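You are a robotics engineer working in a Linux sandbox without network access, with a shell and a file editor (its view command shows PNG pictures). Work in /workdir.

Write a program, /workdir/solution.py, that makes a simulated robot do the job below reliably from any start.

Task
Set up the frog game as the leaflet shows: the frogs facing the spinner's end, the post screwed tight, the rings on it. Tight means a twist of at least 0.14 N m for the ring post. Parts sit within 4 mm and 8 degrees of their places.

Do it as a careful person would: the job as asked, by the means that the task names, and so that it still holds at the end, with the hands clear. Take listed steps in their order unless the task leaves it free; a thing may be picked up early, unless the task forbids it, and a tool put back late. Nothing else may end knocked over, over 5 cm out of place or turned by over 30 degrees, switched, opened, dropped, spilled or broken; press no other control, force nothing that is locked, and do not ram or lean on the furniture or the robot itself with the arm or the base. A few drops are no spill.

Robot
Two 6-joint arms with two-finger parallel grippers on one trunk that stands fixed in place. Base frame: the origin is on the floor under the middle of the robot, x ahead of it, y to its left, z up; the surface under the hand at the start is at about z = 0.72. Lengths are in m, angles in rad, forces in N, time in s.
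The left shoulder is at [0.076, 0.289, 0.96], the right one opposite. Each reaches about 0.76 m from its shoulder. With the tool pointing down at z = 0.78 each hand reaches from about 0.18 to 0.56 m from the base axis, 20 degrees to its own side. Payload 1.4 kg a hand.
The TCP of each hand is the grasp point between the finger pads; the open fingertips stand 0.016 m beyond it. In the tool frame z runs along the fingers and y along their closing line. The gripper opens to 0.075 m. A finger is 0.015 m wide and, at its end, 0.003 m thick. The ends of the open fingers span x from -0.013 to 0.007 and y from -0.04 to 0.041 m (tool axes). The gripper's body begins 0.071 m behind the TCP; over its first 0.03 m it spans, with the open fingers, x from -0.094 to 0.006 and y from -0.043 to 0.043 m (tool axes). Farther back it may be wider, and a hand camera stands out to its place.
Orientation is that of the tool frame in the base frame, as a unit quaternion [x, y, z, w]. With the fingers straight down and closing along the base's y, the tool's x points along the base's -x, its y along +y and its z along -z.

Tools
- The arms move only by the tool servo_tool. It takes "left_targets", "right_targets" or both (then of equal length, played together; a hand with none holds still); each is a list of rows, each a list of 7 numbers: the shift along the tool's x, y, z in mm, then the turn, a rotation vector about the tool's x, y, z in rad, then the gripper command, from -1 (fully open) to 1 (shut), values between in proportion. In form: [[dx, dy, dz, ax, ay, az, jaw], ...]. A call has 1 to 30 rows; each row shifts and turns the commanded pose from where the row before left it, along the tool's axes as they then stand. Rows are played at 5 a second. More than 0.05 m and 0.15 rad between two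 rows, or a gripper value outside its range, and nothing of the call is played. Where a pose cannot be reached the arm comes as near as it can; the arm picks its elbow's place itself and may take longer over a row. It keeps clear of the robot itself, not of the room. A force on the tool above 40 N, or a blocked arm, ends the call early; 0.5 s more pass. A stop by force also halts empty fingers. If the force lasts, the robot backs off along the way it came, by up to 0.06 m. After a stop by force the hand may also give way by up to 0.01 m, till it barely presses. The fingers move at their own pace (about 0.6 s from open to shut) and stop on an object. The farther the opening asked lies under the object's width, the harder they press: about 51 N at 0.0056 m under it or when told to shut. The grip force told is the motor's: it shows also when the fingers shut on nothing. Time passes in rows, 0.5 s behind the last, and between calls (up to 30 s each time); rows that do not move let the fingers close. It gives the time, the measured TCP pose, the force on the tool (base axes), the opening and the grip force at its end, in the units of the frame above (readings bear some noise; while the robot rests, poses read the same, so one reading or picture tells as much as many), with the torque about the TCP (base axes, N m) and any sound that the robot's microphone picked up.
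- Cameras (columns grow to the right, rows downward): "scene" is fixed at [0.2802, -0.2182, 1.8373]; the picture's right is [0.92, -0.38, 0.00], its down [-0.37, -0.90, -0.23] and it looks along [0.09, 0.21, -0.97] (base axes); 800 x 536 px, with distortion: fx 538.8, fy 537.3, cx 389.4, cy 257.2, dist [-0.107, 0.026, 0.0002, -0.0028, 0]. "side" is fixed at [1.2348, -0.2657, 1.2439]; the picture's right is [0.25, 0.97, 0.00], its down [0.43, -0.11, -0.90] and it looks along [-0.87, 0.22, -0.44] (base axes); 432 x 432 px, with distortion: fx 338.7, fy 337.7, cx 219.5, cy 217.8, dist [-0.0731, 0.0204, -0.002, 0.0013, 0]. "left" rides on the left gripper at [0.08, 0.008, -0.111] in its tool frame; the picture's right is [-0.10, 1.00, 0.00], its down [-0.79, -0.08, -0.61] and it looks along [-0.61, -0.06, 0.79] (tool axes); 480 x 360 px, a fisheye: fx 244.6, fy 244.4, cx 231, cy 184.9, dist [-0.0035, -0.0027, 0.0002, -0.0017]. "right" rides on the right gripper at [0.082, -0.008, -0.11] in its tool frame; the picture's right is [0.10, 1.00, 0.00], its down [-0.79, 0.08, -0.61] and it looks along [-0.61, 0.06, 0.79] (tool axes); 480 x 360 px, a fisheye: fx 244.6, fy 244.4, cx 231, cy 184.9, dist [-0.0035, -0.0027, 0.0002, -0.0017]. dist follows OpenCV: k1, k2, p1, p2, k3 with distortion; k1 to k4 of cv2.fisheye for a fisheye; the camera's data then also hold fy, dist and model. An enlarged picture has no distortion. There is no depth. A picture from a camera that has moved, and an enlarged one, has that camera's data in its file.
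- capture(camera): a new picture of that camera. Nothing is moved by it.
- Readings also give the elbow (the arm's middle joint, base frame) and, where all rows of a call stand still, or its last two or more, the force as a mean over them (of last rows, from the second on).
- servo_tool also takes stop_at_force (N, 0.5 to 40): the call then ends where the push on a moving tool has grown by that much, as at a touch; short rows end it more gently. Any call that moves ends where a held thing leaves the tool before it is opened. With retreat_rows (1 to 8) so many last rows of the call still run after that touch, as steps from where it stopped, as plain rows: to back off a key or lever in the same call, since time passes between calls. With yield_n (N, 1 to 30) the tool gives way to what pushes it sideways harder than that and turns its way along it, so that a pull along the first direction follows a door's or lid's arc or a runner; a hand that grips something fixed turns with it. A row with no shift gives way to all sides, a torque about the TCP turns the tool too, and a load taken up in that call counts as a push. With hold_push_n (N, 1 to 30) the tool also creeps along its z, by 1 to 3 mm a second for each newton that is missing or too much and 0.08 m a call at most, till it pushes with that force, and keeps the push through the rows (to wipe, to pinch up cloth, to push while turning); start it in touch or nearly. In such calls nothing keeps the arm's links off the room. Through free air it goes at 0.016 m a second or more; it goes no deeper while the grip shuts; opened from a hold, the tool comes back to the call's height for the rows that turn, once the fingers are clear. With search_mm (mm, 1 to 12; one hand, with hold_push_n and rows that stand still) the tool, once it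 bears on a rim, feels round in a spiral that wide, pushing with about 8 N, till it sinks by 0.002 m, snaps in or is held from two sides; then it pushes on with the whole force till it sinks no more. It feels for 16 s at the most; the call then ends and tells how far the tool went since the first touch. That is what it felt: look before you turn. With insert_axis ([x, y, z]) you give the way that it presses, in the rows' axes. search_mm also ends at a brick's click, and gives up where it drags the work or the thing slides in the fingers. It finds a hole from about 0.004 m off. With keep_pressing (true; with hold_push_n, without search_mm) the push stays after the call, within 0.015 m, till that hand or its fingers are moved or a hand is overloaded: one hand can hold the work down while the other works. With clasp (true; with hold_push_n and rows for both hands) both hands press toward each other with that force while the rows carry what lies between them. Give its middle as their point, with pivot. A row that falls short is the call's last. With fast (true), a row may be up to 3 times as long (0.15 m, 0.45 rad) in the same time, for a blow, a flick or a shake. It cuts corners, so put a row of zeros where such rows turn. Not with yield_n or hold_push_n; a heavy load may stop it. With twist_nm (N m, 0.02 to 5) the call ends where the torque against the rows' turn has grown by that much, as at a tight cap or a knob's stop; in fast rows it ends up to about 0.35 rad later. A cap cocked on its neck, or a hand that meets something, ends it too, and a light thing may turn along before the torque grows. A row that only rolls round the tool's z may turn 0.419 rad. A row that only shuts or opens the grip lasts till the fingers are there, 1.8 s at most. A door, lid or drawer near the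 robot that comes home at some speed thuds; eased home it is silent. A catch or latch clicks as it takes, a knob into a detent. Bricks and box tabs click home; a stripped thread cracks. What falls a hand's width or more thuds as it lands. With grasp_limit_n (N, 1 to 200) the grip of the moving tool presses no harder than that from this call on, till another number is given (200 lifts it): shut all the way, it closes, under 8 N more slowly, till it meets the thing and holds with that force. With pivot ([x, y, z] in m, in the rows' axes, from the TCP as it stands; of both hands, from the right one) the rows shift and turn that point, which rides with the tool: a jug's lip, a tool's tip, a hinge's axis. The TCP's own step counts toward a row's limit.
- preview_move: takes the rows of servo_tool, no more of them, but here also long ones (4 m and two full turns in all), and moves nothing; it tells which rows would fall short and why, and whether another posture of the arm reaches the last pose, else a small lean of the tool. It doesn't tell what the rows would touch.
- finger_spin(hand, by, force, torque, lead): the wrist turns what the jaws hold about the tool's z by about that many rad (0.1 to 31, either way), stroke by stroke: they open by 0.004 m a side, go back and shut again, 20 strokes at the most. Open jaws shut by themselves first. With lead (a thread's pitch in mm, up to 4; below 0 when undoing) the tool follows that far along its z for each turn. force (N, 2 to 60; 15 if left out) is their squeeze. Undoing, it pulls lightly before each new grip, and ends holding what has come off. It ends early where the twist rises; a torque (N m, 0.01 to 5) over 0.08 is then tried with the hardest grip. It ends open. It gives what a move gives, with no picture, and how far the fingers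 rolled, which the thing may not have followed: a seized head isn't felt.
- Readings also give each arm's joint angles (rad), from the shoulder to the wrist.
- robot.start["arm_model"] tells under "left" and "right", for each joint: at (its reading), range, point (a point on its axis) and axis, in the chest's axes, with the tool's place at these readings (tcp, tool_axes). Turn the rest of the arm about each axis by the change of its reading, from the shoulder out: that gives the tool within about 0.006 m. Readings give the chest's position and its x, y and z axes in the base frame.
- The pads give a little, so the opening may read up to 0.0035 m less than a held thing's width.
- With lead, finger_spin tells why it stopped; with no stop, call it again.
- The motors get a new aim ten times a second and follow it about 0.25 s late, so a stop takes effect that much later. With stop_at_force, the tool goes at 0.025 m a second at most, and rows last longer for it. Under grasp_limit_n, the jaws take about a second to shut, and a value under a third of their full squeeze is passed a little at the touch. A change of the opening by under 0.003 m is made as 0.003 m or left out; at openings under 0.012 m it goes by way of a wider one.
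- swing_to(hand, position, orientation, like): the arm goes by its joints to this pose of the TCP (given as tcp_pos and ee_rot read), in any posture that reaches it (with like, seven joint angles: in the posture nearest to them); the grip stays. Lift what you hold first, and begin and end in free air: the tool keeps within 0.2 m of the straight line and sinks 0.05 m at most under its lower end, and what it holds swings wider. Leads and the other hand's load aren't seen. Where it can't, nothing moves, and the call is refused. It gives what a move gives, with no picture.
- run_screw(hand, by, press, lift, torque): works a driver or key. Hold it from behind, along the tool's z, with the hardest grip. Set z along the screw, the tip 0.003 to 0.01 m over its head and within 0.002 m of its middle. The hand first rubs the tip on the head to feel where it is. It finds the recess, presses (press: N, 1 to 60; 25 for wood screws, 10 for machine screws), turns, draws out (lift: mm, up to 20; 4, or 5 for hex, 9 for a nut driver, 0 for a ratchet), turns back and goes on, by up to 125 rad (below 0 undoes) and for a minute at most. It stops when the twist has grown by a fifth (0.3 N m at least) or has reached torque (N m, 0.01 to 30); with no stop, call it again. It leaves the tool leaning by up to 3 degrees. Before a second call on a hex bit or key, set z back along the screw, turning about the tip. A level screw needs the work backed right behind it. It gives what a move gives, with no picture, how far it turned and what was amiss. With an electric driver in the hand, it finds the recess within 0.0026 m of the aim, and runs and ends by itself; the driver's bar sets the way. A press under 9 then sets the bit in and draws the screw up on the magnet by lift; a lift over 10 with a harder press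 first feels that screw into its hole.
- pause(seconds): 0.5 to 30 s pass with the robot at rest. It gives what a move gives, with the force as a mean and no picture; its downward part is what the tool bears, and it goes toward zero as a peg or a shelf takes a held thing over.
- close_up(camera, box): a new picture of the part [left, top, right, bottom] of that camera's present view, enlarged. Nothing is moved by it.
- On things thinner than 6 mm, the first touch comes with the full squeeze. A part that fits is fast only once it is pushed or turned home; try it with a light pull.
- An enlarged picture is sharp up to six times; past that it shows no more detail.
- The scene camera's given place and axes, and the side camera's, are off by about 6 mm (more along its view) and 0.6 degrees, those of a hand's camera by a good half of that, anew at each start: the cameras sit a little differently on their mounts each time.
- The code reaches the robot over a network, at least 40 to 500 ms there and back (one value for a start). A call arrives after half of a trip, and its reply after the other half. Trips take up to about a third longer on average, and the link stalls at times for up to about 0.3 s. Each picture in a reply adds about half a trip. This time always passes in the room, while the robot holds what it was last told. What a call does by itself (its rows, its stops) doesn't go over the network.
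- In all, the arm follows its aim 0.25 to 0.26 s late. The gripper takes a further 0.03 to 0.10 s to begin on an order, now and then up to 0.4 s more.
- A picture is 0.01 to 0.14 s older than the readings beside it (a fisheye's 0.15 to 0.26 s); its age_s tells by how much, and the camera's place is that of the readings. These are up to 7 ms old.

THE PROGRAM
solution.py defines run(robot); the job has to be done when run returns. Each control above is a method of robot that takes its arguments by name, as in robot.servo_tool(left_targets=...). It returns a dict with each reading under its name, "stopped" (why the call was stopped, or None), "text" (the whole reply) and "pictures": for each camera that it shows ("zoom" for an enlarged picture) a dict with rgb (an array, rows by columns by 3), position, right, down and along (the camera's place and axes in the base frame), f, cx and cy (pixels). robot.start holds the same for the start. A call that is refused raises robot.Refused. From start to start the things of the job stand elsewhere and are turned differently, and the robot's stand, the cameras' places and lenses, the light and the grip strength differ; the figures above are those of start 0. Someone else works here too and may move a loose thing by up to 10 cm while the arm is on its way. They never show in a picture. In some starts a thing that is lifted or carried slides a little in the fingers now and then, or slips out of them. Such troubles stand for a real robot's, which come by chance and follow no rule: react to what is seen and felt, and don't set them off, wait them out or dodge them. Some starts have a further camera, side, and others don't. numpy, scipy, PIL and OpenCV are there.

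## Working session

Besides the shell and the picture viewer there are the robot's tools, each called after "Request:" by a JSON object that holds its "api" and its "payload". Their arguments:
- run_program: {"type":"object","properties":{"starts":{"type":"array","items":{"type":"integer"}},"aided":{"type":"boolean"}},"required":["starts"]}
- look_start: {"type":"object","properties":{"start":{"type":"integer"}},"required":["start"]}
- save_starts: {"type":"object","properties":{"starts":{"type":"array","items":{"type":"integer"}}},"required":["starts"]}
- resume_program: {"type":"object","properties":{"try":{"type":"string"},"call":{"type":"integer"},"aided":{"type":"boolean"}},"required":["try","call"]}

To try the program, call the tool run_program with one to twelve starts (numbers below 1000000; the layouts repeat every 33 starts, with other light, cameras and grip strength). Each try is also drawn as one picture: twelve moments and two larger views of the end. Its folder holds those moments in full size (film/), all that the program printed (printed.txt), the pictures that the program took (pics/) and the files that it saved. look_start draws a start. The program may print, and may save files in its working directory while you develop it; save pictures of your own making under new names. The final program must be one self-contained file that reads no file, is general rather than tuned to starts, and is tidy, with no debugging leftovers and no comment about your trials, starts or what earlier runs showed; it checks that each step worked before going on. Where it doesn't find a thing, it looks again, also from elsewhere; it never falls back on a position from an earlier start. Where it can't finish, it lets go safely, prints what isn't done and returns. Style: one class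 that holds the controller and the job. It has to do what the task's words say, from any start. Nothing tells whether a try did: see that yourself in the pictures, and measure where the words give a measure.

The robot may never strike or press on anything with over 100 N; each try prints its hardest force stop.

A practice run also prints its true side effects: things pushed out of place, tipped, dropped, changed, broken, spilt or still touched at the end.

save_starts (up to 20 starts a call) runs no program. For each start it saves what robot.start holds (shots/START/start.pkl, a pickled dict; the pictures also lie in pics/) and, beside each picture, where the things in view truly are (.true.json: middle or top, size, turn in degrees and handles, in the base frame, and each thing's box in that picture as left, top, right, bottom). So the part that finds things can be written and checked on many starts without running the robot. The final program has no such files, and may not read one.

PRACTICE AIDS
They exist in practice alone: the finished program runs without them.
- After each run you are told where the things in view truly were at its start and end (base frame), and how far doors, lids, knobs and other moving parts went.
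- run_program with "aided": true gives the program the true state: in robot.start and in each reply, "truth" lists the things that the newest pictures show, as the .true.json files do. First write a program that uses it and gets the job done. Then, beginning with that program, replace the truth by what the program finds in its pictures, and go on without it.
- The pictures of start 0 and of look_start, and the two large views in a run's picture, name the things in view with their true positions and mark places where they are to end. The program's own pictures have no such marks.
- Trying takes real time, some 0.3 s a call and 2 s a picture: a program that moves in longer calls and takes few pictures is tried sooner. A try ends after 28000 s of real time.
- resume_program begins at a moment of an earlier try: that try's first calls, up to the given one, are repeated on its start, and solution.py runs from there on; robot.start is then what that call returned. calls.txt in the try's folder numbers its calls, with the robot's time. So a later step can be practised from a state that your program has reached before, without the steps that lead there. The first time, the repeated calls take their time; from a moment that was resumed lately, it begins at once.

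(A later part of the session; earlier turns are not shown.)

```bash
cd /workdir && cat src/f_control.py && cat src/i_job.py
```

```text
class FrogGame:
    """The controller and the job."""

    def __init__(self, robot):
        self.robot = robot
        self.kinds = make_kinds()
        self.lenses = robot.start['pictures']
        self.scene = camera_told(self.lenses['scene'])
        self.arms = [self.make_arm(hand) for hand in HANDS]
        self.things = []
        self.plate = relief(trunk_shape(), np.eye(4))
        self.read(robot.start)
        for arm in self.arms:
            self.resync(arm)

    # ------------------------------------------------------------ the arms

    def make_arm(self, hand):
        told = pose_read(self.robot.start, hand)
        return Record(hand=hand, offsets=np.zeros(6), base=np.eye(4), bias=np.zeros(6), opening=OPEN, held=None,
                      slack=np.zeros(6), load=np.zeros(6),
                      mount=inverse(told) @ camera_told(self.lenses[hand]), mount_support=0.0,
                      body=hand_points(hand), parked=False)

    def read(self, reply):
        self.reply = reply
        for arm in self.arms:
            if arm.hand + '_tcp_pos' in reply:
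                arm.q = ((joints_read(reply, arm.hand) + arm_joints(arm.hand, pose_read(reply, arm.hand))[0]) / 2
                         - BACKLASH * np.clip((arm.slack + arm.load) / PLAY, -1, 1))
                arm.width, arm.twist = reply[arm.hand + '_gripper_width'], reply[arm.hand + '_moment'][2]
        return reply

    def resync(self, arm):
        """Takes the arm's command to stand where the arm is."""
        arm.aim, arm.slack, arm.load, arm.push = arm.q, np.zeros(6), np.zeros(6), np.zeros(6)
        arm.command = arm_chain(arm.hand, arm.q + arm.bias)[0]

    def tool(self, arm, q=None):
        """The true pose of the tool, as far as the arm is calibrated."""
        return arm.base @ arm_chain(arm.hand, (arm.q if q is None else q) + arm.offsets)[0]

    def joints(self, arm, T):
        return arm_joints(arm.hand, inverse(arm.base) @ T, arm.offsets)

    def rows(self, arm, aims, loads, openings):
        """Rows that take the joints through aims, leading by their friction and by the loads they are to bear."""
        rows = []
        for q, load, opening in zip(aims, loads, openings):
            arm.slack = np.clip(arm.slack + 10 * (q + load - arm.aim - arm.load), -PLAY, PLAY)
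            command = arm_chain(arm.hand, q + arm.bias + arm.slack + load)[0]
            start, count = arm.command, max(1, int(np.ceil(row_length(arm.command, command) / 1.1)))
            for k in range(count):
                step = gap(arm.command, blend(start, command, (k + 1) / count))
                arm.command = nudge(arm.command, step)
                rows.append([float(v) for v in (*step[:3] / MM, *step[3:], np.clip(1 - 2 * opening / OPEN, -1, 1))])
            arm.aim, arm.load, arm.opening = q, load, opening
        return rows

    def play(self, arm, aims, loads=None, openings=None):
        loads = np.zeros((len(aims), 6)) if loads is None else loads
        openings = np.broadcast_to(arm.opening if openings is None else openings, len(aims))
        self.send(arm, self.rows(arm, aims, loads, openings))

    def send(self, arm, rows):
        arm.parked = False
        for first in range(0, len(rows), 30):
            reply = self.read(self.robot.servo_tool(**{arm.hand + '_targets': rows[first:first + 30]}))
            if reply['stopped'] or 'out of reach' in reply['text']:
                self.resync(arm)
                raise RuntimeError(f"the {arm.hand} arm was stopped: {reply['stopped'] or 'out of reach'}")
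        if self.slipped(arm):
            raise RuntimeError(f'the {arm.held.kind.name} has left the hand')

    def slipped(self, arm):
        return arm.held is not None and arm.opening == 0 and arm.width < 2 * MM

    def learn(self, arm):
        """After a move through free air: puts what the joints missed down to their load."""
        miss = arm.aim - arm.q
        change = np.clip(miss - 0.7 * np.clip(miss, -0.005, 0.005), -0.06, 0.06)
        arm.bias = arm.bias + change
        arm.slack = np.clip(arm.slack + miss - change, -PLAY, PLAY)
        arm.aim = arm.q

    def follow(self, arm, path, speed=1.0, opening=None, free=True):
        """Moves along a path of joint angles from the present aim on; speed is in longest rows, for all or each."""
        path = np.array([arm.aim, *path])
        tools = [arm_chain(arm.hand, q)[0] for q in path]
        way = np.cumsum(np.r_[0, np.array([row_length(a, b) + 1e-9 for a, b in zip(tools, tools[1:])]) / speed])
        ends = paced(way[-1])
        self.play(arm, np.array([np.interp(ends, way, column) for column in path.T]).T, openings=opening)
        if free:
            self.learn(arm)

    def line(self, arm, *goals):
        """The joint path along straight lines through tool poses."""
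        tools, start = [], self.tool(arm, arm.aim)
        for goal in goals:
            count = int(3 * row_length(start, goal)) + 1
            tools += [pose(start[:3, 3] + (goal - start)[:3, 3] * share, blend(start, goal, share)[:3, :3])
                      for share in np.arange(1, count + 1) / count]
            start = goal
        path, room = self.joints(arm, np.array(tools))
        if room.min() < -0.04:
            raise RuntimeError(f'the {arm.hand} arm cannot reach along its way')
        return path

    def glide(self, arm, *goals, **how):
        self.follow(arm, self.line(arm, *goals), **how)

    def settle(self, arm, goal, within):
        """Brings the tool to a pose in free air, to within so many metres."""
        for _ in range(4):
            miss = gap(self.tool(arm), goal)
            if np.linalg.norm(miss[:3]) + 0.04 * np.linalg.norm(miss[3:]) < within:
                return
            self.glide(arm, goal, speed=0.5)

    def jaws(self, arm, opening):
        arm.opening = opening
        self.send(arm, [[0.0] * 6 + [float(1 - 2 * opening / OPEN)]])

    def press(self, arm, *stages):
        """Takes the held part through stages: a pose, the wrench that it is to exert there, and a count of rows."""
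        aims, loads = [], []
        start, back = self.tool(arm, arm.aim) @ arm.grip, inverse(arm.grip)
        for goal, push, count in stages:
            push = np.kron(np.eye(2), goal[:3, :3]) @ push
            for share in np.arange(1, count + 1) / count:
                T = blend(start, goal, share)
                aims.append(self.joints(arm, T @ back)[0])
                slopes = arm_slopes(arm.hand, aims[-1] + arm.offsets, apply(inverse(arm.base), T[:3, 3]))
                loads.append(slopes.T @ (arm.push + share * (push - arm.push)) / STIFFNESS)
            start, arm.push = goal, push
        self.play(arm, aims, loads)

    def give(self, arm, tool, point):
        """How far a point that rides on the tool yields for each newton (base axes)."""
        slopes = arm_slopes(arm.hand, self.joints(arm, tool)[0] + arm.offsets, apply(inverse(arm.base), point))[:3]
        return slopes / STIFFNESS @ slopes.T

    def relax(self, arm, opening=None):
        """Takes all push off the arm where it stands, and then sets its jaws."""
        arm.aim, arm.slack, arm.load, arm.push = arm.q, np.zeros(6), np.zeros(6), np.zeros(6)
        self.play(arm, [arm.q] * 2, openings=[arm.opening, arm.opening if opening is None else opening])

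    def maps(self, without=(), more=()):
        """Height maps of all that stands on the table, of the robot's own shoulder plate and of more reliefs."""
        reliefs = [self.plate, *more]
        for thing in self.standing(without):
            if thing.relief is None or np.abs(gap(thing.relief[0], thing.T)).max() > 0.001:
                thing.relief = thing.T, relief(thing.kind.model, thing.T)
            reliefs.append(thing.relief[1])
        return height_maps(reliefs)

    def clearance(self, arm, tools, maps, openings=None, load=None):
        """The least room under the hand at each tool pose, for each berth; load are more points that ride along."""
        openings = np.broadcast_to(arm.opening if openings is None else openings, len(tools))
        points, margin = arm.body.points + arm.body.opening * openings[:, None, None], arm.body.margin
        if load is not None:
            points = np.concatenate([points, np.broadcast_to(load, (len(tools), *load.shape))], 1)
            margin = np.r_[margin, np.zeros(len(load))]
        return (headroom(maps, points @ tools[:, :3, :3].transpose(0, 2, 1) + tools[:, None, :3, 3]) - margin).min(-1)

    def travel(self, arm, goal, opening=None):
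        """Takes the tool to a far pose: up out of the things, over them by the joints, and down."""
        maps = self.maps()
        load = apply(arm.grip, arm.held.kind.skin) if arm.held else None
        widest = max(arm.opening, opening or 0)

        def room_along(path):
            return self.clearance(arm, np.array([self.tool(arm, q) for q in path]), maps, widest, load)[2]

        def ascent(T):
            path, room = self.joints(arm, np.array([shift(z=z) @ T for z in np.arange(0, 0.2, 0.008)]))
            done = (room_along(path) > 0.015) | (np.r_[room[1:], -1] < min(room[0], 0.03))
            return path[:np.argmax(done) + 1]

        def raised(q, angle):
            return np.clip(q + angle * np.array([0, -1, 0, 1, 0, 0]), np.minimum(JOINT_LOW, q), np.maximum(JOINT_HIGH, q))

        up, down = ascent(self.tool(arm, arm.aim)), ascent(goal)[::-1]
        count = int(np.abs(down[0] - up[-1]).max() / 0.04) + 2
        best = None
        for a, b in sorted(itertools.product((0, 0.06, 0.14, 0.28, 0.5), repeat=2), key=sum):
            over = np.linspace(raised(up[-1], a), raised(down[0], b), count)
            room = room_along(over)
            wanted = np.minimum(0.012 + 0.012 * np.minimum(np.arange(count), np.arange(count)[::-1]), 0.03)
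            if best is None or (room - wanted).min() > best[0]:
                best = (room - wanted).min(), over
            if best[0] >= 0:
                break
        over = best[1]
        path = np.concatenate([up, np.linspace(up[-1], over[0], 4), over, np.linspace(over[-1], down[0], 4), down])
        self.follow(arm, path, np.interp(room_along(path), (0.005, 0.03), (0.4, 1.0)), opening)

    def park(self, arm):
        if not arm.parked:
            side = SIDE[arm.hand]
            self.travel(arm, pose((0.15, 0.53 * side, 1.02), turn(Z * side * 1.2) @ turn(-Y * 0.3) @ DOWN))
            arm.parked = True

    def take_over(self, arm):
        """Makes way for an arm."""
        for other in self.arms:
            if other is not arm:
                self.park(other)

    # ------------------------------------------------------------ the job

    def make_step(self, name, base, place):
        """A step of the leaflet. The hand needs room at each pose of its sweep, and lift over that."""
        kind = self.kinds[name]
        depth = {**ENTRIES, **LOWERINGS}[name][0] * MM
        step = Record(kind=kind, base={'tray': self.tray, 'deck': self.deck}[base], place=place, seat=place, part=None,
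                      depth=depth, lift=depth + 0.012, grips=np.flatnonzero(kind.costs < ROUGH), sweep=[np.eye(4)], tries=0)
        if name == 'post':
            step.grips = np.flatnonzero((kind.grips[:, 2, 2] < -0.999) & (kind.grips[:, 2, 3] > 0.05) & (kind.costs < ROUGH))
            step.sweep, step.twists = [spin(-Z * angle) for angle in np.linspace(-0.1, STROKE, 4)], []
        if name == 'ring':
            step.place, step.depth = at(*STUD + Z * 47), 9 * MM
        if name == 'spinner':
            step.depth = 10 * MM
        return step

    def holder(self):
        return next((arm for arm in self.arms if arm.held), None)

    def loose(self, name):
        return [thing for thing in self.things if thing.kind.name == name and not thing.placed]

    def pick_up(self, plan):
        self.note('plan ' + plan.thing.kind.name, hand=plan.arm.hand, cost=plan.cost, rest=plan.rest is not None,
                  tilt=np.degrees(np.arccos(-(plan.thing.T @ plan.thing.kind.grips[plan.grip])[2, 2])), rough=plan.thing.kind.costs[plan.grip] >= ROUGH)
        arm = plan.arm
        if self.grasp(arm, plan.thing, plan.grip):
            arm.rest = plan.rest
            if plan.rest is None:
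                arm.grip = arm.taken = arm.grip @ inverse(plan.turn)
            self.lift(arm)

    def take(self, step):
        """Picks up the part for a step that is easiest to get."""
        loose = self.loose(step.kind.name)
        if step.part and step.part.lost:
            self.find_again(step.part)
        elif all(thing.lost for thing in loose):
            self.find_again(loose[0])
        loose = [step.part] if step.part and not step.part.lost else [thing for thing in loose if not thing.lost]
        if not loose:
            raise RuntimeError(f'no {step.kind.name} was found')
        plan = min((self.plan(thing, step) for thing in loose), key=lambda plan: plan.cost)
        if not np.isfinite(plan.cost):
            raise RuntimeError(f'no way was found to take the {step.kind.name} to its place')
        step.part = plan.thing
        self.pick_up(plan)

    def plan_rescue(self):
        """A plan to fetch a loose part that the game would shield once it stands; None if there is no such part."""
        deck = self.tray.T @ DECK
        game = [relief(self.deck.kind.model, deck)] + [relief(self.kinds[name].model, deck @ place)
                                                       for name, base, place in STEPS if base == 'deck']
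        for name in SMALL_PARTS[1:]:
            for thing in (thing for thing in self.loose(name) if not thing.lost):
                now, later = [self.rate_picks(thing, self.maps([thing], more)).min() for more in ((), game)]
                if later > now + 4:
                    plan = self.plan(thing, self.make_step(*next(row for row in STEPS if row[0] == name)), game)
                    if np.isfinite(plan.cost):
                        return plan

    def clear_back(self):
        """Does what is next needed to fetch such parts; gives whether none is left."""
        arm = self.holder()
        plan = None if arm else self.plan_rescue()
        if arm:
            self.set_down(arm, arm.rest)
        elif plan:
            self.pick_up(plan)
        return not (arm or plan)

    def place_tray(self):
        """Drags the tray once, if the boards could not be put in well as it stands; gives whether it stands well."""
        if self.tray.lost:
            self.find_again(self.tray)
        pull = self.plan_drag()
        if pull:
            self.note('pull', hand=pull.arm.hand, point=pull.point / MM, way=pull.way / MM, cost=pull.cost)
        if pull and self.grasp(pull.arm, self.tray, pull.grip):
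            self.drag(pull.arm, pull.point, pull.way)
            self.find_again(self.tray)
            self.note('dragged', moved=gap(self.home, self.tray.T) / ([MM] * 3 + [DEG] * 3))
        return pull is None

    def put(self, arm, step):
        """One try at putting the held part in its place; gives whether it was then seen there."""
        thing, name = arm.held, step.kind.name
        step.tries += 1
        if not (self.insert if name in ENTRIES else self.lower)(arm, step):
            return False
        if name == 'post':
            return self.screw_on(step)
        if name == 'ring':
            self.lower_ring(arm, step)
        self.let_go(arm, step.base.T @ step.seat)
        thing.placed = self.inspect(arm, thing, step)
        return thing.placed

    def advance(self, step):
        """Does what a step needs next; gives whether the step is then done."""
        arm = self.holder()
        if step.base.lost:
            self.find_again(step.base)
        elif step.part and step.part.placed:
            if not step.part.lost:
                return self.screw_on(step)
            self.find_again(step.part)
        elif not arm:
            self.take(step)
        elif arm.rest is not None:
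            self.set_down(arm, arm.rest)
        else:
            self.take_over(arm)
            return self.put(arm, step)
        return False

    def recover(self):
        """After a trouble: notes what has left a hand, and lets go of what is fast on the game."""
        self.read(self.robot.pause(seconds=1))
        arm = self.holder()
        if arm and arm.held.placed:
            self.let_go(arm, arm.held.T)
        elif arm and self.slipped(arm):
            thing, arm.held, arm.bias = arm.held, None, arm.idle_bias
            thing.T, thing.lost = resting(thing.kind, self.tool(arm) @ arm.grip), True

    def persist(self, action, *arguments):
        """Repeats an action till it reports that it is done, and gets over the troubles that come up."""
        troubles = []
        for _ in range(30):
            try:
                if action(*arguments):
                    return
            except RuntimeError as trouble:
                troubles.append(str(trouble))
                self.note('TROUBLE ' + str(trouble))
                self.recover()
                if len(troubles) > 8 or troubles.count(troubles[-1]) > 3:
                    raise
        raise RuntimeError('many tries have failed')

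    def complete(self, row):
        if not self.deck.placed:
            self.persist(self.clear_back)
        self.persist(self.advance, self.make_step(*row))

    def prepare(self):
        self.survey()
        focus = self.missing()[0].T[:2, 3]
        self.search_scene(focus)
        for arm in self.arms:
            self.calibrate(arm)
        self.search_by_hand(focus)
        self.mark_mat()
```

```bash
cd /workdir && cat src/g_look.py
```

```text
    # ------------------------------------------------------------ looking

    def shoot(self, arm, points):
        """An enlarged picture of these points, by an arm's camera or, with no arm, by the scene camera."""
        name = arm.hand if arm else 'scene'
        camera = self.tool(arm) @ arm.mount if arm else self.scene
        reply = self.robot.close_up(camera=name, box=zoom_box(self.lenses[name], apply(inverse(camera), points)))
        return make_view(reply['pictures']['zoom'], camera)

    def add(self, name, T, lost=False):
        """Takes a thing into the books; for one that is lost, T is where to begin looking."""
        kind = self.kinds[name]
        self.things.append(Record(kind=kind, T=T, lost=lost, placed=name == 'tray', relief=None,
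                                  wear={hand: np.zeros(len(kind.grips)) for hand in HANDS}))
        return self.things[-1]

    def standing(self, without=()):
        """The things whose places are known and that no hand holds."""
        without = [id(thing) for thing in (*without, *[arm.held for arm in self.arms])]
        return [thing for thing in self.things if not thing.lost and id(thing) not in without]

    def missing(self):
        return [thing for thing in self.things if thing.lost]

    def screens(self, arm, without=()):
        """All that may hide something from a camera."""
        found = [(thing.kind.model, thing.T) for thing in self.standing(without)]
        for one in self.arms if arm else ():
            if one is arm or not one.parked:
                found.append((fingers_shape(round(max(one.width, 0) / MM * 2) / 2), self.tool(one)))
                if one.held and not any(one.held is thing for thing in without):
                    found.append((one.held.kind.model, self.tool(one) @ one.grip))
        return found

    def update(self, thing, seen, about):
        """Shifts and turns a thing on its level to where a point of it was seen; the game moves as one."""
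        before, after = apply(thing.T, about), apply(seen, about)
        change = shift(*after[:2]) @ spin(Z * turn_of(seen @ thing.T.T)[2]) @ shift(*-before[:2])
        for other in self.things:
            if other is thing or (thing.placed and other.placed):
                other.T = change @ other.T

    def locate(self, arm, view, thing, reach):
        """Fits a standing thing: where it is thought to be or, if that suits less well, within reach of there."""
        kind = thing.kind
        screens = self.screens(arm, [thing])
        height, tilt = (0.8, 0.3) if thing.placed else (1.5, 0.8)
        step = 1.0 if kind.name == 'ring' else np.degrees(0.005 / kind.radius)
        trust = spread((3, 3, height) if reach else 1.0, (tilt, tilt, step / 2))
        fit = refine(view, kind.model, thing.T, thing.T, in_frame(trust, thing.T), screens, (6, 4, 2.5, 1.4, 0.8))
        if fit.support < 0.88 and reach:
            count = int(min(reach / 0.008, 180 / step))
            guesses = turned(thing.T, step * np.arange(-count, count + 1), kind.middle)
            moved = hunt(view, kind.model, guesses, reach, trust, screens, step)
            fit = moved if moved.support > fit.support + 0.02 else fit
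        fit.good = fit.support > kind.known and fit.count > 25
        self.note('locate ' + kind.name, view, kind.model, fit, screens, off=gap(thing.T, fit.T) / ([MM] * 3 + [DEG] * 3))
        return fit

    def insist(self, arm, view, thing, reach):
        """The pose at which an arm sees a thing; the thing counts as lost if it is not seen."""
        fit = self.locate(arm, view, thing, reach)
        if not fit.good:
            thing.lost = True
            raise RuntimeError(f'the {thing.kind.name} is not seen where it was')
        return fit.T

    def see_base(self, arm, view, base, sure=True):
        """The pose at which an arm sees the tray or the deck; the deck stands in for a tray that it hides."""
        shown = base
        if self.deck.placed and len(seen_edges(view, base.kind.model, base.T, self.screens(arm, [base])).uv) < 120:
            shown = self.deck
        if sure:
            return self.insist(arm, view, shown, 0.015) @ inverse(shown.T) @ base.T
        fit = self.locate(arm, view, shown, 0.015)
        return fit.T @ inverse(shown.T) @ base.T if fit.good else base.T

    def find_large(self, view, name, middle, height, yaw):
        """Finds a large thing in the scene camera's overview: first about where it is looked for, then all over."""
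        model = self.kinds[name].model
        screens = self.screens(None)
        for places, angles in (([(0, -0.1), (0, 0.1)], np.arange(-25, 26, 5)),
                               (itertools.product((-0.12, 0.12), (-0.45, -0.15, 0.15, 0.45)), np.arange(0, 360, 5))):
            guesses = [T for place in places for T in turned(pose((*np.add(middle, place), height)), yaw + angles)]
            fit = hunt(view, model, guesses, 0.17, spread((30, 30, 8), (0.6, 0.6, 8)), screens, 5)
            if fit.support > 0.42:
                close = self.shoot(None, around(apply(fit.T, model.corners), 0.03))
                fit = refine(close, model, fit.T, fit.T, spread((10, 10, 8), (0.6, 0.6, 2)), screens, (6, 4, 2, 1.3, 0.8))
                if fit.support > 0.55:
                    return upright(pose(on_level(close, fit.T[:3, 3], height), fit.T[:3, :3]))
        raise RuntimeError(f'the {name} was not found')

    def overview(self):
        for arm in self.arms:
            self.park(arm)
        return self.shoot(None, np.array(list(itertools.product((0.22, 0.7), (-0.45, 0.58), [TABLE]))))

    def survey(self):
        """Finds the tray, the deck and the two racks with what stands in them."""
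        view = self.overview()
        self.tray = self.add('tray', self.find_large(view, 'tray', (0.48, 0.05), TABLE + 2 * MM, -90))
        self.home, middle = self.tray.T, self.tray.T[:2, 3]
        self.deck = self.add('deck', self.find_large(view, 'deck', middle + (0, 0.3), TABLE + 30 * MM, -90))
        self.add('stand', self.deck.T)
        rack = self.add('rack', self.find_large(view, 'full rack', middle + (0.05, -0.25), TABLE, 0))
        for name, y in RACKED:
            self.add(name, rack.T @ shift(0, y * MM, 6 * MM))
        rack = self.add('leg rack', self.find_large(view, 'full leg rack', middle + (-0.15, 0.27), TABLE, -90))
        for x in LEG_SLOTS:
            self.add('leg', rack.T @ shift(x * MM, 0, 5 * MM))
        for name in (name for name, _, _ in STEPS if name in SMALL_PARTS):
            self.add(name, pose((*middle - (0.05, 0.27), TABLE)), lost=True)

    def find_again(self, thing):
        """Looks for a lost thing: where it was, from another side, then round about."""
        skin = apply(thing.T, thing.kind.skin)
        arm = self.go_and_see(skin, max(0.24, 2 * thing.kind.radius), [arm for arm in self.arms if not arm.held],
                              avoid=[(self.tool(arm) @ arm.mount)[:3, 3] for arm in self.arms],
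                              face=thing.T[:3, :3] @ thing.kind.face)
        if arm:
            view = self.shoot(arm, around(skin, 0.11))
            fit = self.locate(arm, view, thing, 0.03)
            if fit.good and not self.overlaps(thing.kind, fit.T, [t for t in self.things if t.placed and thing.placed]):
                self.update(thing, fit.T, thing.kind.middle)
                thing.lost = False
                return
        if thing is self.tray or thing is self.deck:
            T = self.find_large(self.overview(), thing.kind.name, thing.T[:2, 3], thing.T[2, 3], heading(thing.T) / DEG)
            self.update(thing, T, np.zeros(3))
            thing.lost = False
            return
        thing.placed = False
        if arm:
            self.spot(view, self.screens(arm))
        if thing.lost:
            self.search_scene(thing.T[:2, 3])
            self.search_by_hand(thing.T[:2, 3])

    def spot(self, view, screens):
        """Finds the lost things that a picture shows loose on the table."""
        for stuff in sorted({thing.kind.stuff for thing in self.missing()}):
            radii = [thing.kind.radius for thing in self.missing() if thing.kind.stuff == stuff]
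            for ray in seeds(view, stuff, max(min(radii), 0.018), screens)[:4 + len(radii)]:
                best, enough = None, 0.68
                for thing in {thing.kind.name: thing for thing in self.missing()}.values():
                    kind = thing.kind
                    if kind.stuff == stuff and (best is None or best[1].support < enough):
                        fit = self.fit_on_table(view, kind, ray, screens)
                        if fit.share > 0.45 and fit.support > kind.known + 0.3 * (1 - fit.share) and (
                                best is None or fit.support > best[1].support):
                            best = thing, fit
                if best and not self.overlaps(best[0].kind, best[1].T):
                    thing, fit = best
                    thing.T, thing.lost = resting(thing.kind, fit.T, view=view), False
                    screens = screens + [(thing.kind.model, thing.T)]
                    self.note('spot ' + thing.kind.name, view, thing.kind.model, fit, at=thing.T[:3, 3] / MM)

    def overlaps(self, kind, T, without=()):
        """Whether a thing at T would take up the room of one that is known."""
        core = apply(T, kind.middle + 0.6 * (kind.skin - kind.middle))
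        return any(inside(model, apply(inverse(U), core)).mean() > 0.15 for model, U in self.screens(None, without))

    def fit_on_table(self, view, kind, ray, screens):
        """The best fit of a kind, in any of its rests and turned any way, about where a ray meets the table."""
        fits = []
        for rest in kind.rests:
            middle = apply(rest, kind.middle)
            place = on_level(view, view.camera[:3, 3] + ray, TABLE + middle[2])
            if not framed(view, place, 0.02):
                return NO_FIT
            period = next((a for a in (15, 60, 90, 180) if alike(kind, rest, spin(Z * a * DEG) @ rest)), 360)
            step = period / np.ceil(period * DEG * kind.radius / 0.007)
            guesses = turned(pose(place - middle) @ rest, np.arange(0, period, step), kind.middle)
            fits.append(hunt(view, kind.model, guesses, 0.02, spread((10, 10, 4), (1.5, 1.5, 10)), screens, step))
        return max(fits, key=lambda fit: fit.support)

    def open_spots(self, focus):
        """Spots all over the free part of the table, and how far each is from the focus."""
        spots = np.array(list(itertools.product(np.arange(0.2, 0.77, 0.02), np.arange(-0.56, 0.6, 0.02), [TABLE + 0.01])))
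        spots = spots[headroom(self.maps(), spots)[2] > 0]
        return spots, np.linalg.norm(spots[:, :2] - focus, axis=1)

    def search_scene(self, focus):
        """Looks for the lost things by the scene camera, from the focus outward."""
        for arm in self.arms:
            self.park(arm)
        spots, far = self.open_spots(focus)
        left = np.ones(len(spots), bool)
        while self.missing() and np.count_nonzero(left & (far < 0.36)) > 8:
            middle = spots[left & (np.linalg.norm(spots - spots[left][np.argmin(far[left])], axis=1) < 0.2)].mean(0)
            view = self.shoot(None, around(middle, 0.17))
            self.note('search', view)
            self.spot(view, self.screens(None))
            left &= ~framed(view, spots, 0.035) & (np.linalg.norm(spots - middle, axis=1) > 0.1)

    def search_by_hand(self, focus):
        """The same by the hands' cameras, first where the scene camera cannot see."""
        spots, far = self.open_spots(focus)
        for left in (~self.in_sight(spots, self.scene[:3, 3]) & (far < 0.45), np.ones(len(spots), bool)):
            for _ in range(6):
                if self.missing() and left.any():
                    crowd = (np.linalg.norm(spots[left, None] - spots[left], axis=2) < 0.07).sum(1)
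                    middle = spots[left][np.argmax(crowd * (1 - far[left]))]
                    left = left & (np.linalg.norm(spots - middle, axis=1) > 0.05)
                    arm = self.go_and_see(around(middle, 0.04), 0.28)
                    if arm:
                        view = self.shoot(arm, around(middle, 0.15))
                        self.note('search', view)
                        self.spot(view, self.screens(arm))
                        left &= ~(framed(view, spots, 0.035) & self.in_sight(spots, view.camera[:3, 3]))

    def in_sight(self, points, eye, without=()):
        seen = np.ones(len(points), bool)
        for model, T in self.screens(None, without):
            seen &= ~hidden(model, apply(inverse(T), points), apply(inverse(T), eye), 2 * MM)
        return seen

    def go_and_see(self, points, distance, arms=None, without=(), avoid=(), face=np.zeros(3), beside=None):
        """Takes a hand's camera to where it sees most of these points, and a face with that normal; gives that arm.

        The other arm makes way, unless its hand's points are given as beside: then this one keeps to its own side.
        """
        options = []
        for arm in arms or self.arms:
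            tools, joints = self.viewpoints(arm, points.mean(0), (distance, 1.25 * distance))
            sights = tools[:, :3, :3] @ SIGHT
            costs = (0.3 * np.abs(joints - arm.q).max(1) + 3 * (1 + sights[:, 2]) + 0.5 * arm.parked
                     + 10 * np.maximum(0.5 - np.abs(sights @ face), 0))
            if beside is not None:
                reach = SIDE[arm.hand] * (tools[:, 1, :3] @ arm.body.points.T + tools[:, 1, 3:])
                costs[reach.min(1) < np.max(SIDE[arm.hand] * np.r_[beside, points][:, 1]) + 0.03] = np.inf
            for k in np.argsort(costs)[:min(60, np.isfinite(costs).sum()):2]:
                eye = (tools[k] @ arm.mount)[:3, 3]
                unseen = 1 - self.in_sight(points, eye, without).mean()
                again = sum(np.linalg.norm(eye - old) < 0.08 for old in avoid)
                options.append((costs[k] + 6 * unseen + 3 * again, len(options), arm, tools[k]))
        if options:
            _, _, arm, tool = min(options)
            if beside is None:
                self.take_over(arm)
            self.travel(arm, tool)
            return arm

    def viewpoints(self, arm, point, distances, margin=0.03, sight=SIGHT):
        """Tool poses in free air from which a line of sight of the arm's camera meets a point, and their joints."""
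        toward = point - arm_base(arm.hand)
        swing = turn(Z * np.arctan2(toward[1], toward[0]))
        tools = []
        for tilt, lean, roll in itertools.product(range(0, 61, 15), (-24, 0, 24), range(-100, 101, 25)):
            axes = swing @ turn(-Y * tilt * DEG) @ turn(X * lean * DEG) @ turn(Z * roll * DEG) @ DOWN
            tools += [pose(point - axes @ (arm.mount[:3, 3] + distance * sight), axes) for distance in distances]
        tools = np.array(tools)
        q, room = self.joints(arm, tools)
        good = (room > 0.12) & ((tools[:, :3, :3] @ sight)[:, 2] < -0.6)
        good[good] = self.clearance(arm, tools[good], self.maps(), OPEN)[2] > margin
        return tools[good], q[good]

    def fit_mount(self, arm):
        """Finds how the hand's camera truly sits, from where it sees the fingers."""
        tool, model = self.tool(arm), fingers_shape(round(arm.width / MM * 2) / 2)
        view = self.shoot(arm, apply(tool, around(model.rows[:, :3], 0.008)))
        fits = [hunt(view, model, [pose(view.camera[:3, 2] * depth * MM) @ tool], 6 * MM, spread(3, 0.4), level=False)
                for depth in (-6, -3, 0, 3, 6)]
        fit = max(fits, key=lambda fit: fit.support)
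        self.note('mount', view, model, fit, at=(inverse(fit.T) @ view.camera)[:3, 3] / MM)
        if fit.support > arm.mount_support:
            arm.mount, arm.mount_support = inverse(fit.T) @ view.camera, fit.support

    def solve_errors(self, arm, sightings):
        """Fits the joints' offsets and the pose of the arm's base to camera poses; gives each sighting's misfit."""
        errors = np.zeros(11)
        for _ in range(5):
            arm.offsets = errors[:6]
            arm.base = pose(arm_base(arm.hand) + errors[6:9], turn(np.r_[errors[9:], 0])) @ pose(-arm_base(arm.hand))
            info = np.diag(1 / np.repeat((0.06, 0.015, 0.015), (6, 3, 2)) ** 2)
            pull, misfits = -info @ errors, []
            for q, camera in sightings:
                tool, seen = self.tool(arm, q), camera @ inverse(arm.mount)
                miss = np.r_[(seen - tool)[:3, 3], turn_of(seen @ tool.T)] / SIGHTING
                J = error_slopes(arm.hand, q + arm.offsets)
                info, pull = info + J.T @ J, pull + J.T @ miss
                misfits.append(np.linalg.norm(miss))
            errors = errors + np.linalg.solve(info, pull)
        return info, misfits

    def calibrate(self, arm):
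        """Finds the errors of an arm's readings by looking at the tray from several sides."""
        self.take_over(arm)
        tray, sightings, tried = self.tray, [], []
        middle = apply(tray.T, (0, 0, 20 * MM))
        while len(tried) < 12:
            info, misfits = self.solve_errors(arm, sightings)
            if len(sightings) >= 5:
                self.note('misfits', m=np.array(misfits), off=arm.offsets * 1e3, base=gap(np.eye(4), arm.base) * 1e3)
                if max(misfits) < 5 and arm.mount_support > 0.55:
                    return
                del sightings[int(np.argmax(misfits))]
                continue
            for_mount = bool(sightings) and arm.mount_support < 0.85
            if for_mount:
                tools, joints = self.viewpoints(arm, middle - 12 * MM * Z, (0.23, 0.26), sight=unit(-arm.mount[:3, 3]))
            else:
                tools, joints = self.viewpoints(arm, middle, (0.25, 0.3), 0.03 if sightings else 0.05)
            gains = [np.linalg.slogdet(info + J.T @ J)[1] - 0.6 * np.abs(q - arm.q).max()
                     - 9 * sum(np.abs(q - old).max() < 0.3 for old in tried)
                     for q in joints for J in [error_slopes(arm.hand, q)]]
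            best = int(np.argmax(gains))
            tried.append(joints[best])
            self.travel(arm, tools[best], 52 * MM)
            if for_mount:
                self.fit_mount(arm)
            view = self.shoot(arm, apply(tray.T, tray.kind.model.corners))
            away = unit(middle - view.camera[:3, 3])
            guesses = [pose(away * depth * MM) @ T for depth in (-24, -12, 0, 12, 24) for T in turned(tray.T, range(-8, 9, 4))]
            fit = hunt(view, tray.kind.model, guesses, 0.06, spread(20, 4), self.screens(arm, [tray]), 4, level=False)
            self.note('cal', view, tray.kind.model, fit)
            if fit.support > 0.72 and fit.share > 0.25:
                sightings.append((arm.q, tray.T @ inverse(fit.T) @ view.camera))
        raise RuntimeError(f'the {arm.hand} arm could not be calibrated')
```

```bash
cd /workdir && sed -n 1,260p src/h_handle.py
```

```text
    # ------------------------------------------------------------ planning

    def rate(self, arm, tools, openings, lift, maps):
        """What it costs to work at each tool pose, coming from lift above it; infinite where the arm cannot."""
        costs = np.full(len(tools), np.inf)
        good = np.flatnonzero(tools[:, 2, 2] < -0.1)
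        room = np.minimum(self.joints(arm, tools[good])[1], self.joints(arm, shift(z=lift) @ tools[good])[1])
        good, room = good[room > 0.04], room[room > 0.04]
        for first in range(0, len(good), 500):
            some = good[first:first + 500]
            free = self.clearance(arm, tools[some], maps, openings[some]) > 0
            costs[some] = np.where(free[0], 2.0 * ~free[1] + 0.5 * ~free[2] + 0.2 / room[first:first + 500]
                                   + 2 * (1 + tools[some, 2, 2]), np.inf)
        return costs

    def rate_places(self, arm, kind, places, lift, maps, grips=slice(None), letting_go=False):
        """The cost of each grip (columns) at each place of a part (rows)."""
        openings = kind.widths[grips] + LET_GO if letting_go else kind.openings[grips]
        tools = (np.asarray(places)[:, None] @ kind.grips[grips]).reshape(-1, 4, 4)
        return self.rate(arm, tools, np.tile(openings, len(places)), lift, maps).reshape(len(places), -1)

    def rate_step(self, step, maps):
        """The cost of a step for each arm, turn of the part and grip."""
        puts = np.full((2, len(step.kind.symmetry), len(step.kind.grips)), np.inf)
        goals = step.base.T @ step.place @ step.kind.symmetry
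        for arm, put in zip(self.arms, puts):
            put[:, step.grips] = np.max([self.rate_places(arm, step.kind, goals @ S, step.lift, maps, step.grips, True)
                                         for S in step.sweep], axis=0)
        return puts

    def rate_picks(self, thing, maps):
        """The cost of taking a thing, for each arm and grip."""
        return np.array([self.rate_places(arm, thing.kind, [thing.T], HOVER, maps)[0] + thing.kind.costs
                         + thing.wear[arm.hand] + 0.3 * arm.parked for arm in self.arms])

    def plan(self, thing, step, clear_of=()):
        """The cheapest way to begin taking a thing to its place: straight there, or to a rest for a new grip.

        With clear_of, some reliefs, it is always to a rest where these are not in the way.
        """
        kind, maps = thing.kind, self.maps([thing])
        picks, puts = self.rate_picks(thing, maps)[:, None], self.rate_step(step, maps)
        side, way, grip = np.unravel_index(np.argmin(picks + puts), puts.shape)
        best = Record(cost=np.inf if clear_of else (picks + puts).min(), thing=thing, arm=self.arms[side], grip=grip,
                      turn=kind.symmetry[way], rest=None)
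        if best.cost > 7 and kind.name not in (*BOARDS, 'deck') and np.isfinite(picks).any():
            rests, table = self.rate_rests(thing, self.maps([thing], clear_of))
            proper = table + np.where(kind.costs < ROUGH, kind.costs, np.inf)
            onward = (proper + puts.min(1, keepdims=True)).min((0, 2))
            for _ in range(2 if len(rests) else 0):
                via = table + onward[:, None] + REGRIP
                if (picks + via).min() < best.cost:
                    side, way, grip = np.unravel_index(np.argmin(picks + via), via.shape)
                    best = Record(cost=(picks + via).min(), thing=thing, arm=self.arms[side], grip=grip, rest=rests[way])
                onward = (proper + via.min(1, keepdims=True)).min((0, 2))
        return best

    def rate_rests(self, thing, maps):
        """Poses in which a thing could be set down on the table, and their costs for each arm, pose and grip."""
        kind, spots = thing.kind, self.free_spots(thing, maps)
        rests, table = [], []
        for rest in kind.rests:
            tools = rest @ kind.grips
            above = self.clearance(self.arms[0], shift(z=TABLE) @ tools, height_maps([]), kind.openings)[0] > 0
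            grips = np.flatnonzero(above & (tools[:, 2, 2] < -0.1) & ((kind.costs < ROUGH) | (rest is kind.rests[0])))
            places = np.array([pose(spot) @ S @ shift(*-apply(rest, kind.middle)[:2]) @ rest
                               for spot in spots for S in turns(Z, 12)]).reshape(-1, 4, 4)
            costs = np.full((2, len(places), len(tools)), np.inf)
            for arm, cost in zip(self.arms, costs if spots else ()):
                cost[:, grips] = self.rate_places(arm, kind, places, HOVER, maps, grips)
            rests.append(places)
            table.append(costs)
        return np.concatenate(rests), np.concatenate(table, 1)

    def free_spots(self, thing, maps):
        """Up to 10 roomy spots, well apart, on the part of the table where the kit was laid out."""
        taken = (maps[0] > TABLE + MM) | ~self.mat
        room = cv2.distanceTransform((~taken).astype(np.uint8), cv2.DIST_L2, 5) * CELL
        places = (np.indices(MAP_SIZE).transpose(1, 2, 0) + 0.5) * CELL + MAP_LOW
        worth = np.where(room > thing.kind.radius + 0.004, np.minimum(room, 0.07) + 0.1 - 0.1 * places[..., 0], 0)
        spots = []
        while len(spots) < 10 and worth.max() > 0:
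            spot = places[np.unravel_index(np.argmax(worth), worth.shape)]
            worth[np.linalg.norm(places - spot, axis=2) < 0.05] = 0
            spots.append((*spot, TABLE))
        return spots

    def mark_mat(self):
        """Notes the area among the things as they were found: that much is surely table."""
        corners = np.concatenate([apply(thing.T, thing.kind.model.corners)[:, :2] for thing in self.standing()])
        self.mat = np.zeros(MAP_SIZE, np.uint8)
        cv2.fillConvexPoly(self.mat, cv2.convexHull(((corners - MAP_LOW) / CELL).astype(np.int32)[:, ::-1].copy()), 1)
        self.mat = self.mat > 0

    # ------------------------------------------------------------ taking and setting down

    def reach_over(self, arm, T, lift):
        """A tool pose raised by lift, or by as much of it as the arm can."""
        tools = np.array([shift(z=z) @ T for z in np.linspace(lift, 0, 9)])
        return tools[np.argmax(self.joints(arm, tools)[1] > 0.03)]

    def grasp(self, arm, thing, index):
        """Looks at a thing from over one of its grips and shuts the hand on it; False if it lies otherwise than thought."""
        kind = thing.kind
        grip, width, opening = kind.grips[index], kind.widths[index], kind.openings[index]
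        corners, skin, planned = apply(thing.T, kind.model.corners), apply(thing.T, kind.skin), thing.T @ grip
        lift = np.clip(corners[:, 2].max() + 0.012 - apply(planned, PAD * MM)[2], 0.03, 0.065)
        hover = self.reach_over(arm, planned, lift)
        wide = max(opening, 60 * MM)
        wide = wide if self.clearance(arm, hover[None], self.maps(), wide)[1] > 0 else opening
        self.take_over(arm)
        blind = self.in_sight(skin, (hover @ arm.mount)[:3, 3], [thing]).mean() < 0.4
        aside = (blind or kind.face.any()) and self.go_and_see(skin, 0.21, [arm], [thing], face=thing.T[:3, :3] @ kind.face)
        if not aside:
            self.travel(arm, hover, wide)
        seen = self.insist(arm, self.shoot(arm, around(corners, 0.02)), thing, 0.014)
        self.update(thing, seen, grip[:3, 3])
        goal = seen @ grip
        moved = gap(planned, goal)
        if np.linalg.norm(moved[:3]) > 0.015 or np.linalg.norm(moved[3:]) > 0.15 or not np.isfinite(
                self.rate_places(arm, kind, [thing.T], 0.02, self.maps([thing]), [index])[0, 0]):
            return False
        hover = pose(Z * (hover - goal)[2, 3]) @ goal
        if aside:
            self.travel(arm, hover, opening)
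            if not blind:
                goal = self.insist(arm, self.shoot(arm, around(corners, 0.02)), thing, 0) @ grip
        else:
            self.glide(arm, hover, speed=0.5, opening=opening)
        self.glide(arm, goal, speed=0.4)
        self.settle(arm, goal, 1.3 * MM)
        self.note('at grip', miss=gap(goal, self.tool(arm)) / ([MM] * 3 + [DEG] * 3))
        self.jaws(arm, 0.0)
        self.note('shut', width=arm.width / MM, force=self.reply[arm.hand + '_grip_force'], miss=gap(goal, self.tool(arm)) / ([MM] * 3 + [DEG] * 3))
        if not (width - 4 * MM if kind.costs[index] < ROUGH else 4 * MM) < arm.width < width + 2 * MM:
            self.jaws(arm, opening)
            self.glide(arm, hover, speed=0.5)
            self.wear_out(arm, thing, index)
            return False
        arm.grip = arm.taken = inverse(nudge(grip, gap(goal, self.tool(arm)) * (1, 0, 1, 0, 1, 0)))
        arm.held, arm.idle_bias, arm.held_width, arm.aim, arm.origin = thing, arm.bias, width, arm.q, goal
        return True

    def wear_out(self, arm, thing, index):
        """Makes a grip that has failed, and those like it, dearer for the next plan."""
        grips = thing.kind.grips
        apart = np.linalg.norm((grips - grips[index])[:, :3] * (1, 1, 1, 20), axis=(1, 2))
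        thing.wear[arm.hand] += np.exp(-apart ** 2 / 0.2)

    def lift(self, arm):
        arm.held.placed = False
        self.glide(arm, self.reach_over(arm, self.tool(arm), 0.04), speed=0.35)

    def see_held(self, arm, view):
        """Corrects the pose of the held thing in the hand: a little, or much if it has clearly slid along the pads."""
        kind, tool = arm.held.kind, self.tool(arm)
        slopes = np.eye(6)
        slopes[:3, 3:] = np.cross(np.eye(3), apply(inverse(arm.taken), PAD * MM)).T
        slopes = np.kron(np.eye(2), arm.taken[:3, :3]) @ slopes
        screens = self.screens(arm, self.things)
        T = tool @ arm.taken
        fit, slid = [refine(view, kind.model, T, T, slopes.T @ trust @ slopes, screens, blurs) for trust, blurs in (
            (spread((1.2, 0.4, 1.5), (0.4, 0.5, 0.4)), (4, 2.5, 1.5, 0.8)),
            (spread((4, 0.4, 4), (0.5, 4, 0.5)), (12, 8, 5, 3, 2, 1.3, 0.8)))]
        if slid.support > max(fit.support + 0.035, 0.45) and not kind.face.any():
            fit, arm.taken = slid, inverse(tool) @ slid.T
        self.note('held ' + kind.name, view, kind.model, fit, screens, off=gap(T, fit.T) / ([MM] * 3 + [DEG] * 3), slid=fit is slid)
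        if fit.support > 0.45:
            arm.grip = inverse(tool) @ fit.T
        arm.held.T = tool @ arm.grip

    def watch(self, arm, step, goal):
        """Has the other arm see how a board sits in this hand, whose own camera sees it only edge-on."""
        kind, tool = arm.held.kind, self.tool(arm)
        T = tool @ arm.grip
        other = self.go_and_see(apply(T, kind.skin), 0.28, [other for other in self.arms if other is not arm],
                                face=T[:3, :3] @ kind.face, beside=apply(tool, arm.body.points))
        if other:
            view = self.shoot(other, around(apply(goal, kind.model.corners), 0.05))
            T = self.see_base(other, view, step.base) @ step.place @ inverse(goal) @ T
            pad = apply(inverse(arm.grip), PAD * MM)
            guesses = [T @ pose(pad) @ spin(Y * angle * DEG) @ pose(-pad) for angle in range(-16, 17, 4)]
            screens, reach = self.screens(other, [arm.held]), 0.012 / pixel_size(view, T[:3, 3])
            fit = max((refine(view, kind.model, slide(view, kind.model, U, reach, 3, screens)[1], U,
                              spread((15, 0.5, 15), (0.5, 8, 0.5)), screens, (6, 4, 2.5, 1.4, 0.8)) for U in guesses),
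                      key=lambda fit: fit.support)
            self.note('watch', view, kind.model, fit, screens, off=gap(T, fit.T) / ([MM] * 3 + [DEG] * 3))
            if fit.support > 0.5:
                arm.grip = arm.taken = nudge(arm.grip, gap(T, fit.T) * (1, 0, 1, 0, 1, 0))
            self.park(other)

    def let_go(self, arm, T):
        """Opens the hand round a thing that now rests at T, and rises clear of it."""
        thing, arm.held, arm.bias = arm.held, None, arm.idle_bias
        thing.T = T
        self.relax(arm, min(arm.held_width + LET_GO, OPEN))
        lift = apply(T, thing.kind.model.corners)[:, 2].max() + 0.015 - apply(self.tool(arm), PAD * MM)[2]
        arm.aim = arm.q
        self.glide(arm, self.reach_over(arm, self.tool(arm), np.clip(lift, 0.03, 0.07)), speed=0.4)

    def set_down(self, arm, T):
        """Stands the held thing on the table at T."""
        kind = arm.held.kind
        self.travel(arm, shift(z=0.02) @ T @ inverse(arm.grip))
        self.see_held(arm, self.shoot(arm, around(apply(self.tool(arm) @ arm.grip, kind.model.corners), 0.015)))
        self.glide(arm, shift(z=0.006) @ T @ inverse(arm.grip), speed=0.3)
        self.press(arm, (T, np.zeros(6), 2), (T, wrench(-1.5 * T[2, :3], kind.middle), 2))
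        self.let_go(arm, resting(kind, self.tool(arm) @ arm.grip))

    # ------------------------------------------------------------ bringing the tray within reach

    def strain(self, T, picks):
        """How hard the boards are to put in with the tray at T, given the cost of each grip at the rack."""
        total = 0.0
        for name, base, place in (step for step in STEPS if step[0] in BOARDS):
            kind, least = self.kinds[name], np.inf
            goals = shift(z=0.025) @ T @ (DECK if base == 'deck' else np.eye(4)) @ place @ kind.symmetry
            for arm, costs in zip(self.arms, picks[name]):
                tools = goals[:, None] @ kind.grips[np.isfinite(costs)]
                room = self.joints(arm, tools)[1]
                least = np.min(costs[np.isfinite(costs)] + 2 * (1 + tools[..., 2, 2]) + 0.2 / np.maximum(room, 0.1)
                               + 20 * np.maximum(0.1 - room, 0), initial=least)
            total += np.clip(least - EASY, 0, 30)
        return total

    def plan_drag(self):
        """The pull at one of its walls that helps the most and leaves the tray near its place; None if none helps."""
        tray, kind, maps = self.tray, self.tray.kind, self.maps([self.tray])
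        picks = {name: np.min([self.rate_picks(board, self.maps([board])) for board in self.loose(name)], axis=0)
                 for name in BOARDS}
        best, grabs = Record(cost=self.strain(tray.T, picks) - 0.6, way=None), self.rate_picks(tray, maps)
        pads, rim = np.round(kind.grips[:, :3] @ np.r_[PAD * MM, 1], 4), kind.model.rows[:, :3] * (1, 1, 0)
        for point in np.unique(pads, axis=0) if best.cost > 0 else ():
            costs = np.where((pads == point).all(1), grabs, np.inf)
            side, grip = np.unravel_index(np.argmin(costs), costs.shape)
            for S in turns(Z, 24) if costs.min() < 5 else ():
                places = [tray.T]
                for length in np.arange(1, 8) * 0.01:
                    places.append(dragged(places[-1], point, 0.01 * S[:3, 0]))
                    moved = gap(self.home, places[-1])
                    if (np.linalg.norm(moved[:2]) > 0.038 or abs(moved[5]) > 20 * DEG
                            or headroom(maps, apply(places[-1], rim))[1].min() < -MM):
                        break
                    cost = self.strain(places[-1], picks) + 0.1 * costs.min() + 8 * length
                    if cost < best.cost and np.isfinite(self.rate_places(self.arms[side], kind, places, HOVER, maps, [grip])).all():
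                        best = Record(cost=cost, arm=self.arms[side], grip=grip, point=point, way=length * S[:3, 0])
        return None if best.way is None else best

    def drag(self, arm, point, way):
        """Slides the held tray by a point of it, pulling just as hard as that takes."""
        start, length = resting(self.tray.kind, self.tool(arm) @ arm.grip), np.linalg.norm(way)
        pull, gone, T = 4 * unit(way), 0.0, start
        while gone < length - MM and np.linalg.norm(pull) < 22:
            goal = dragged(start, point, unit(way) * min(gone + 5 * MM, length + 2 * MM))
            goal = turned(goal, [wrap(heading(T) - heading(goal)) / DEG], point)[0]
            self.press(arm, (goal, wrench(pull @ goal[:3, :3], point), 2))
            T = self.tool(arm) @ arm.grip
            pull = pull + 160 * (apply(goal, point) - apply(T, point)) * (1, 1, 0)
            gone = (apply(T, point) - apply(start, point)) @ unit(way)
            self.note('drag', pull=pull, gone=gone / MM, off=gap(start, T) / ([MM] * 3 + [DEG] * 3))
```

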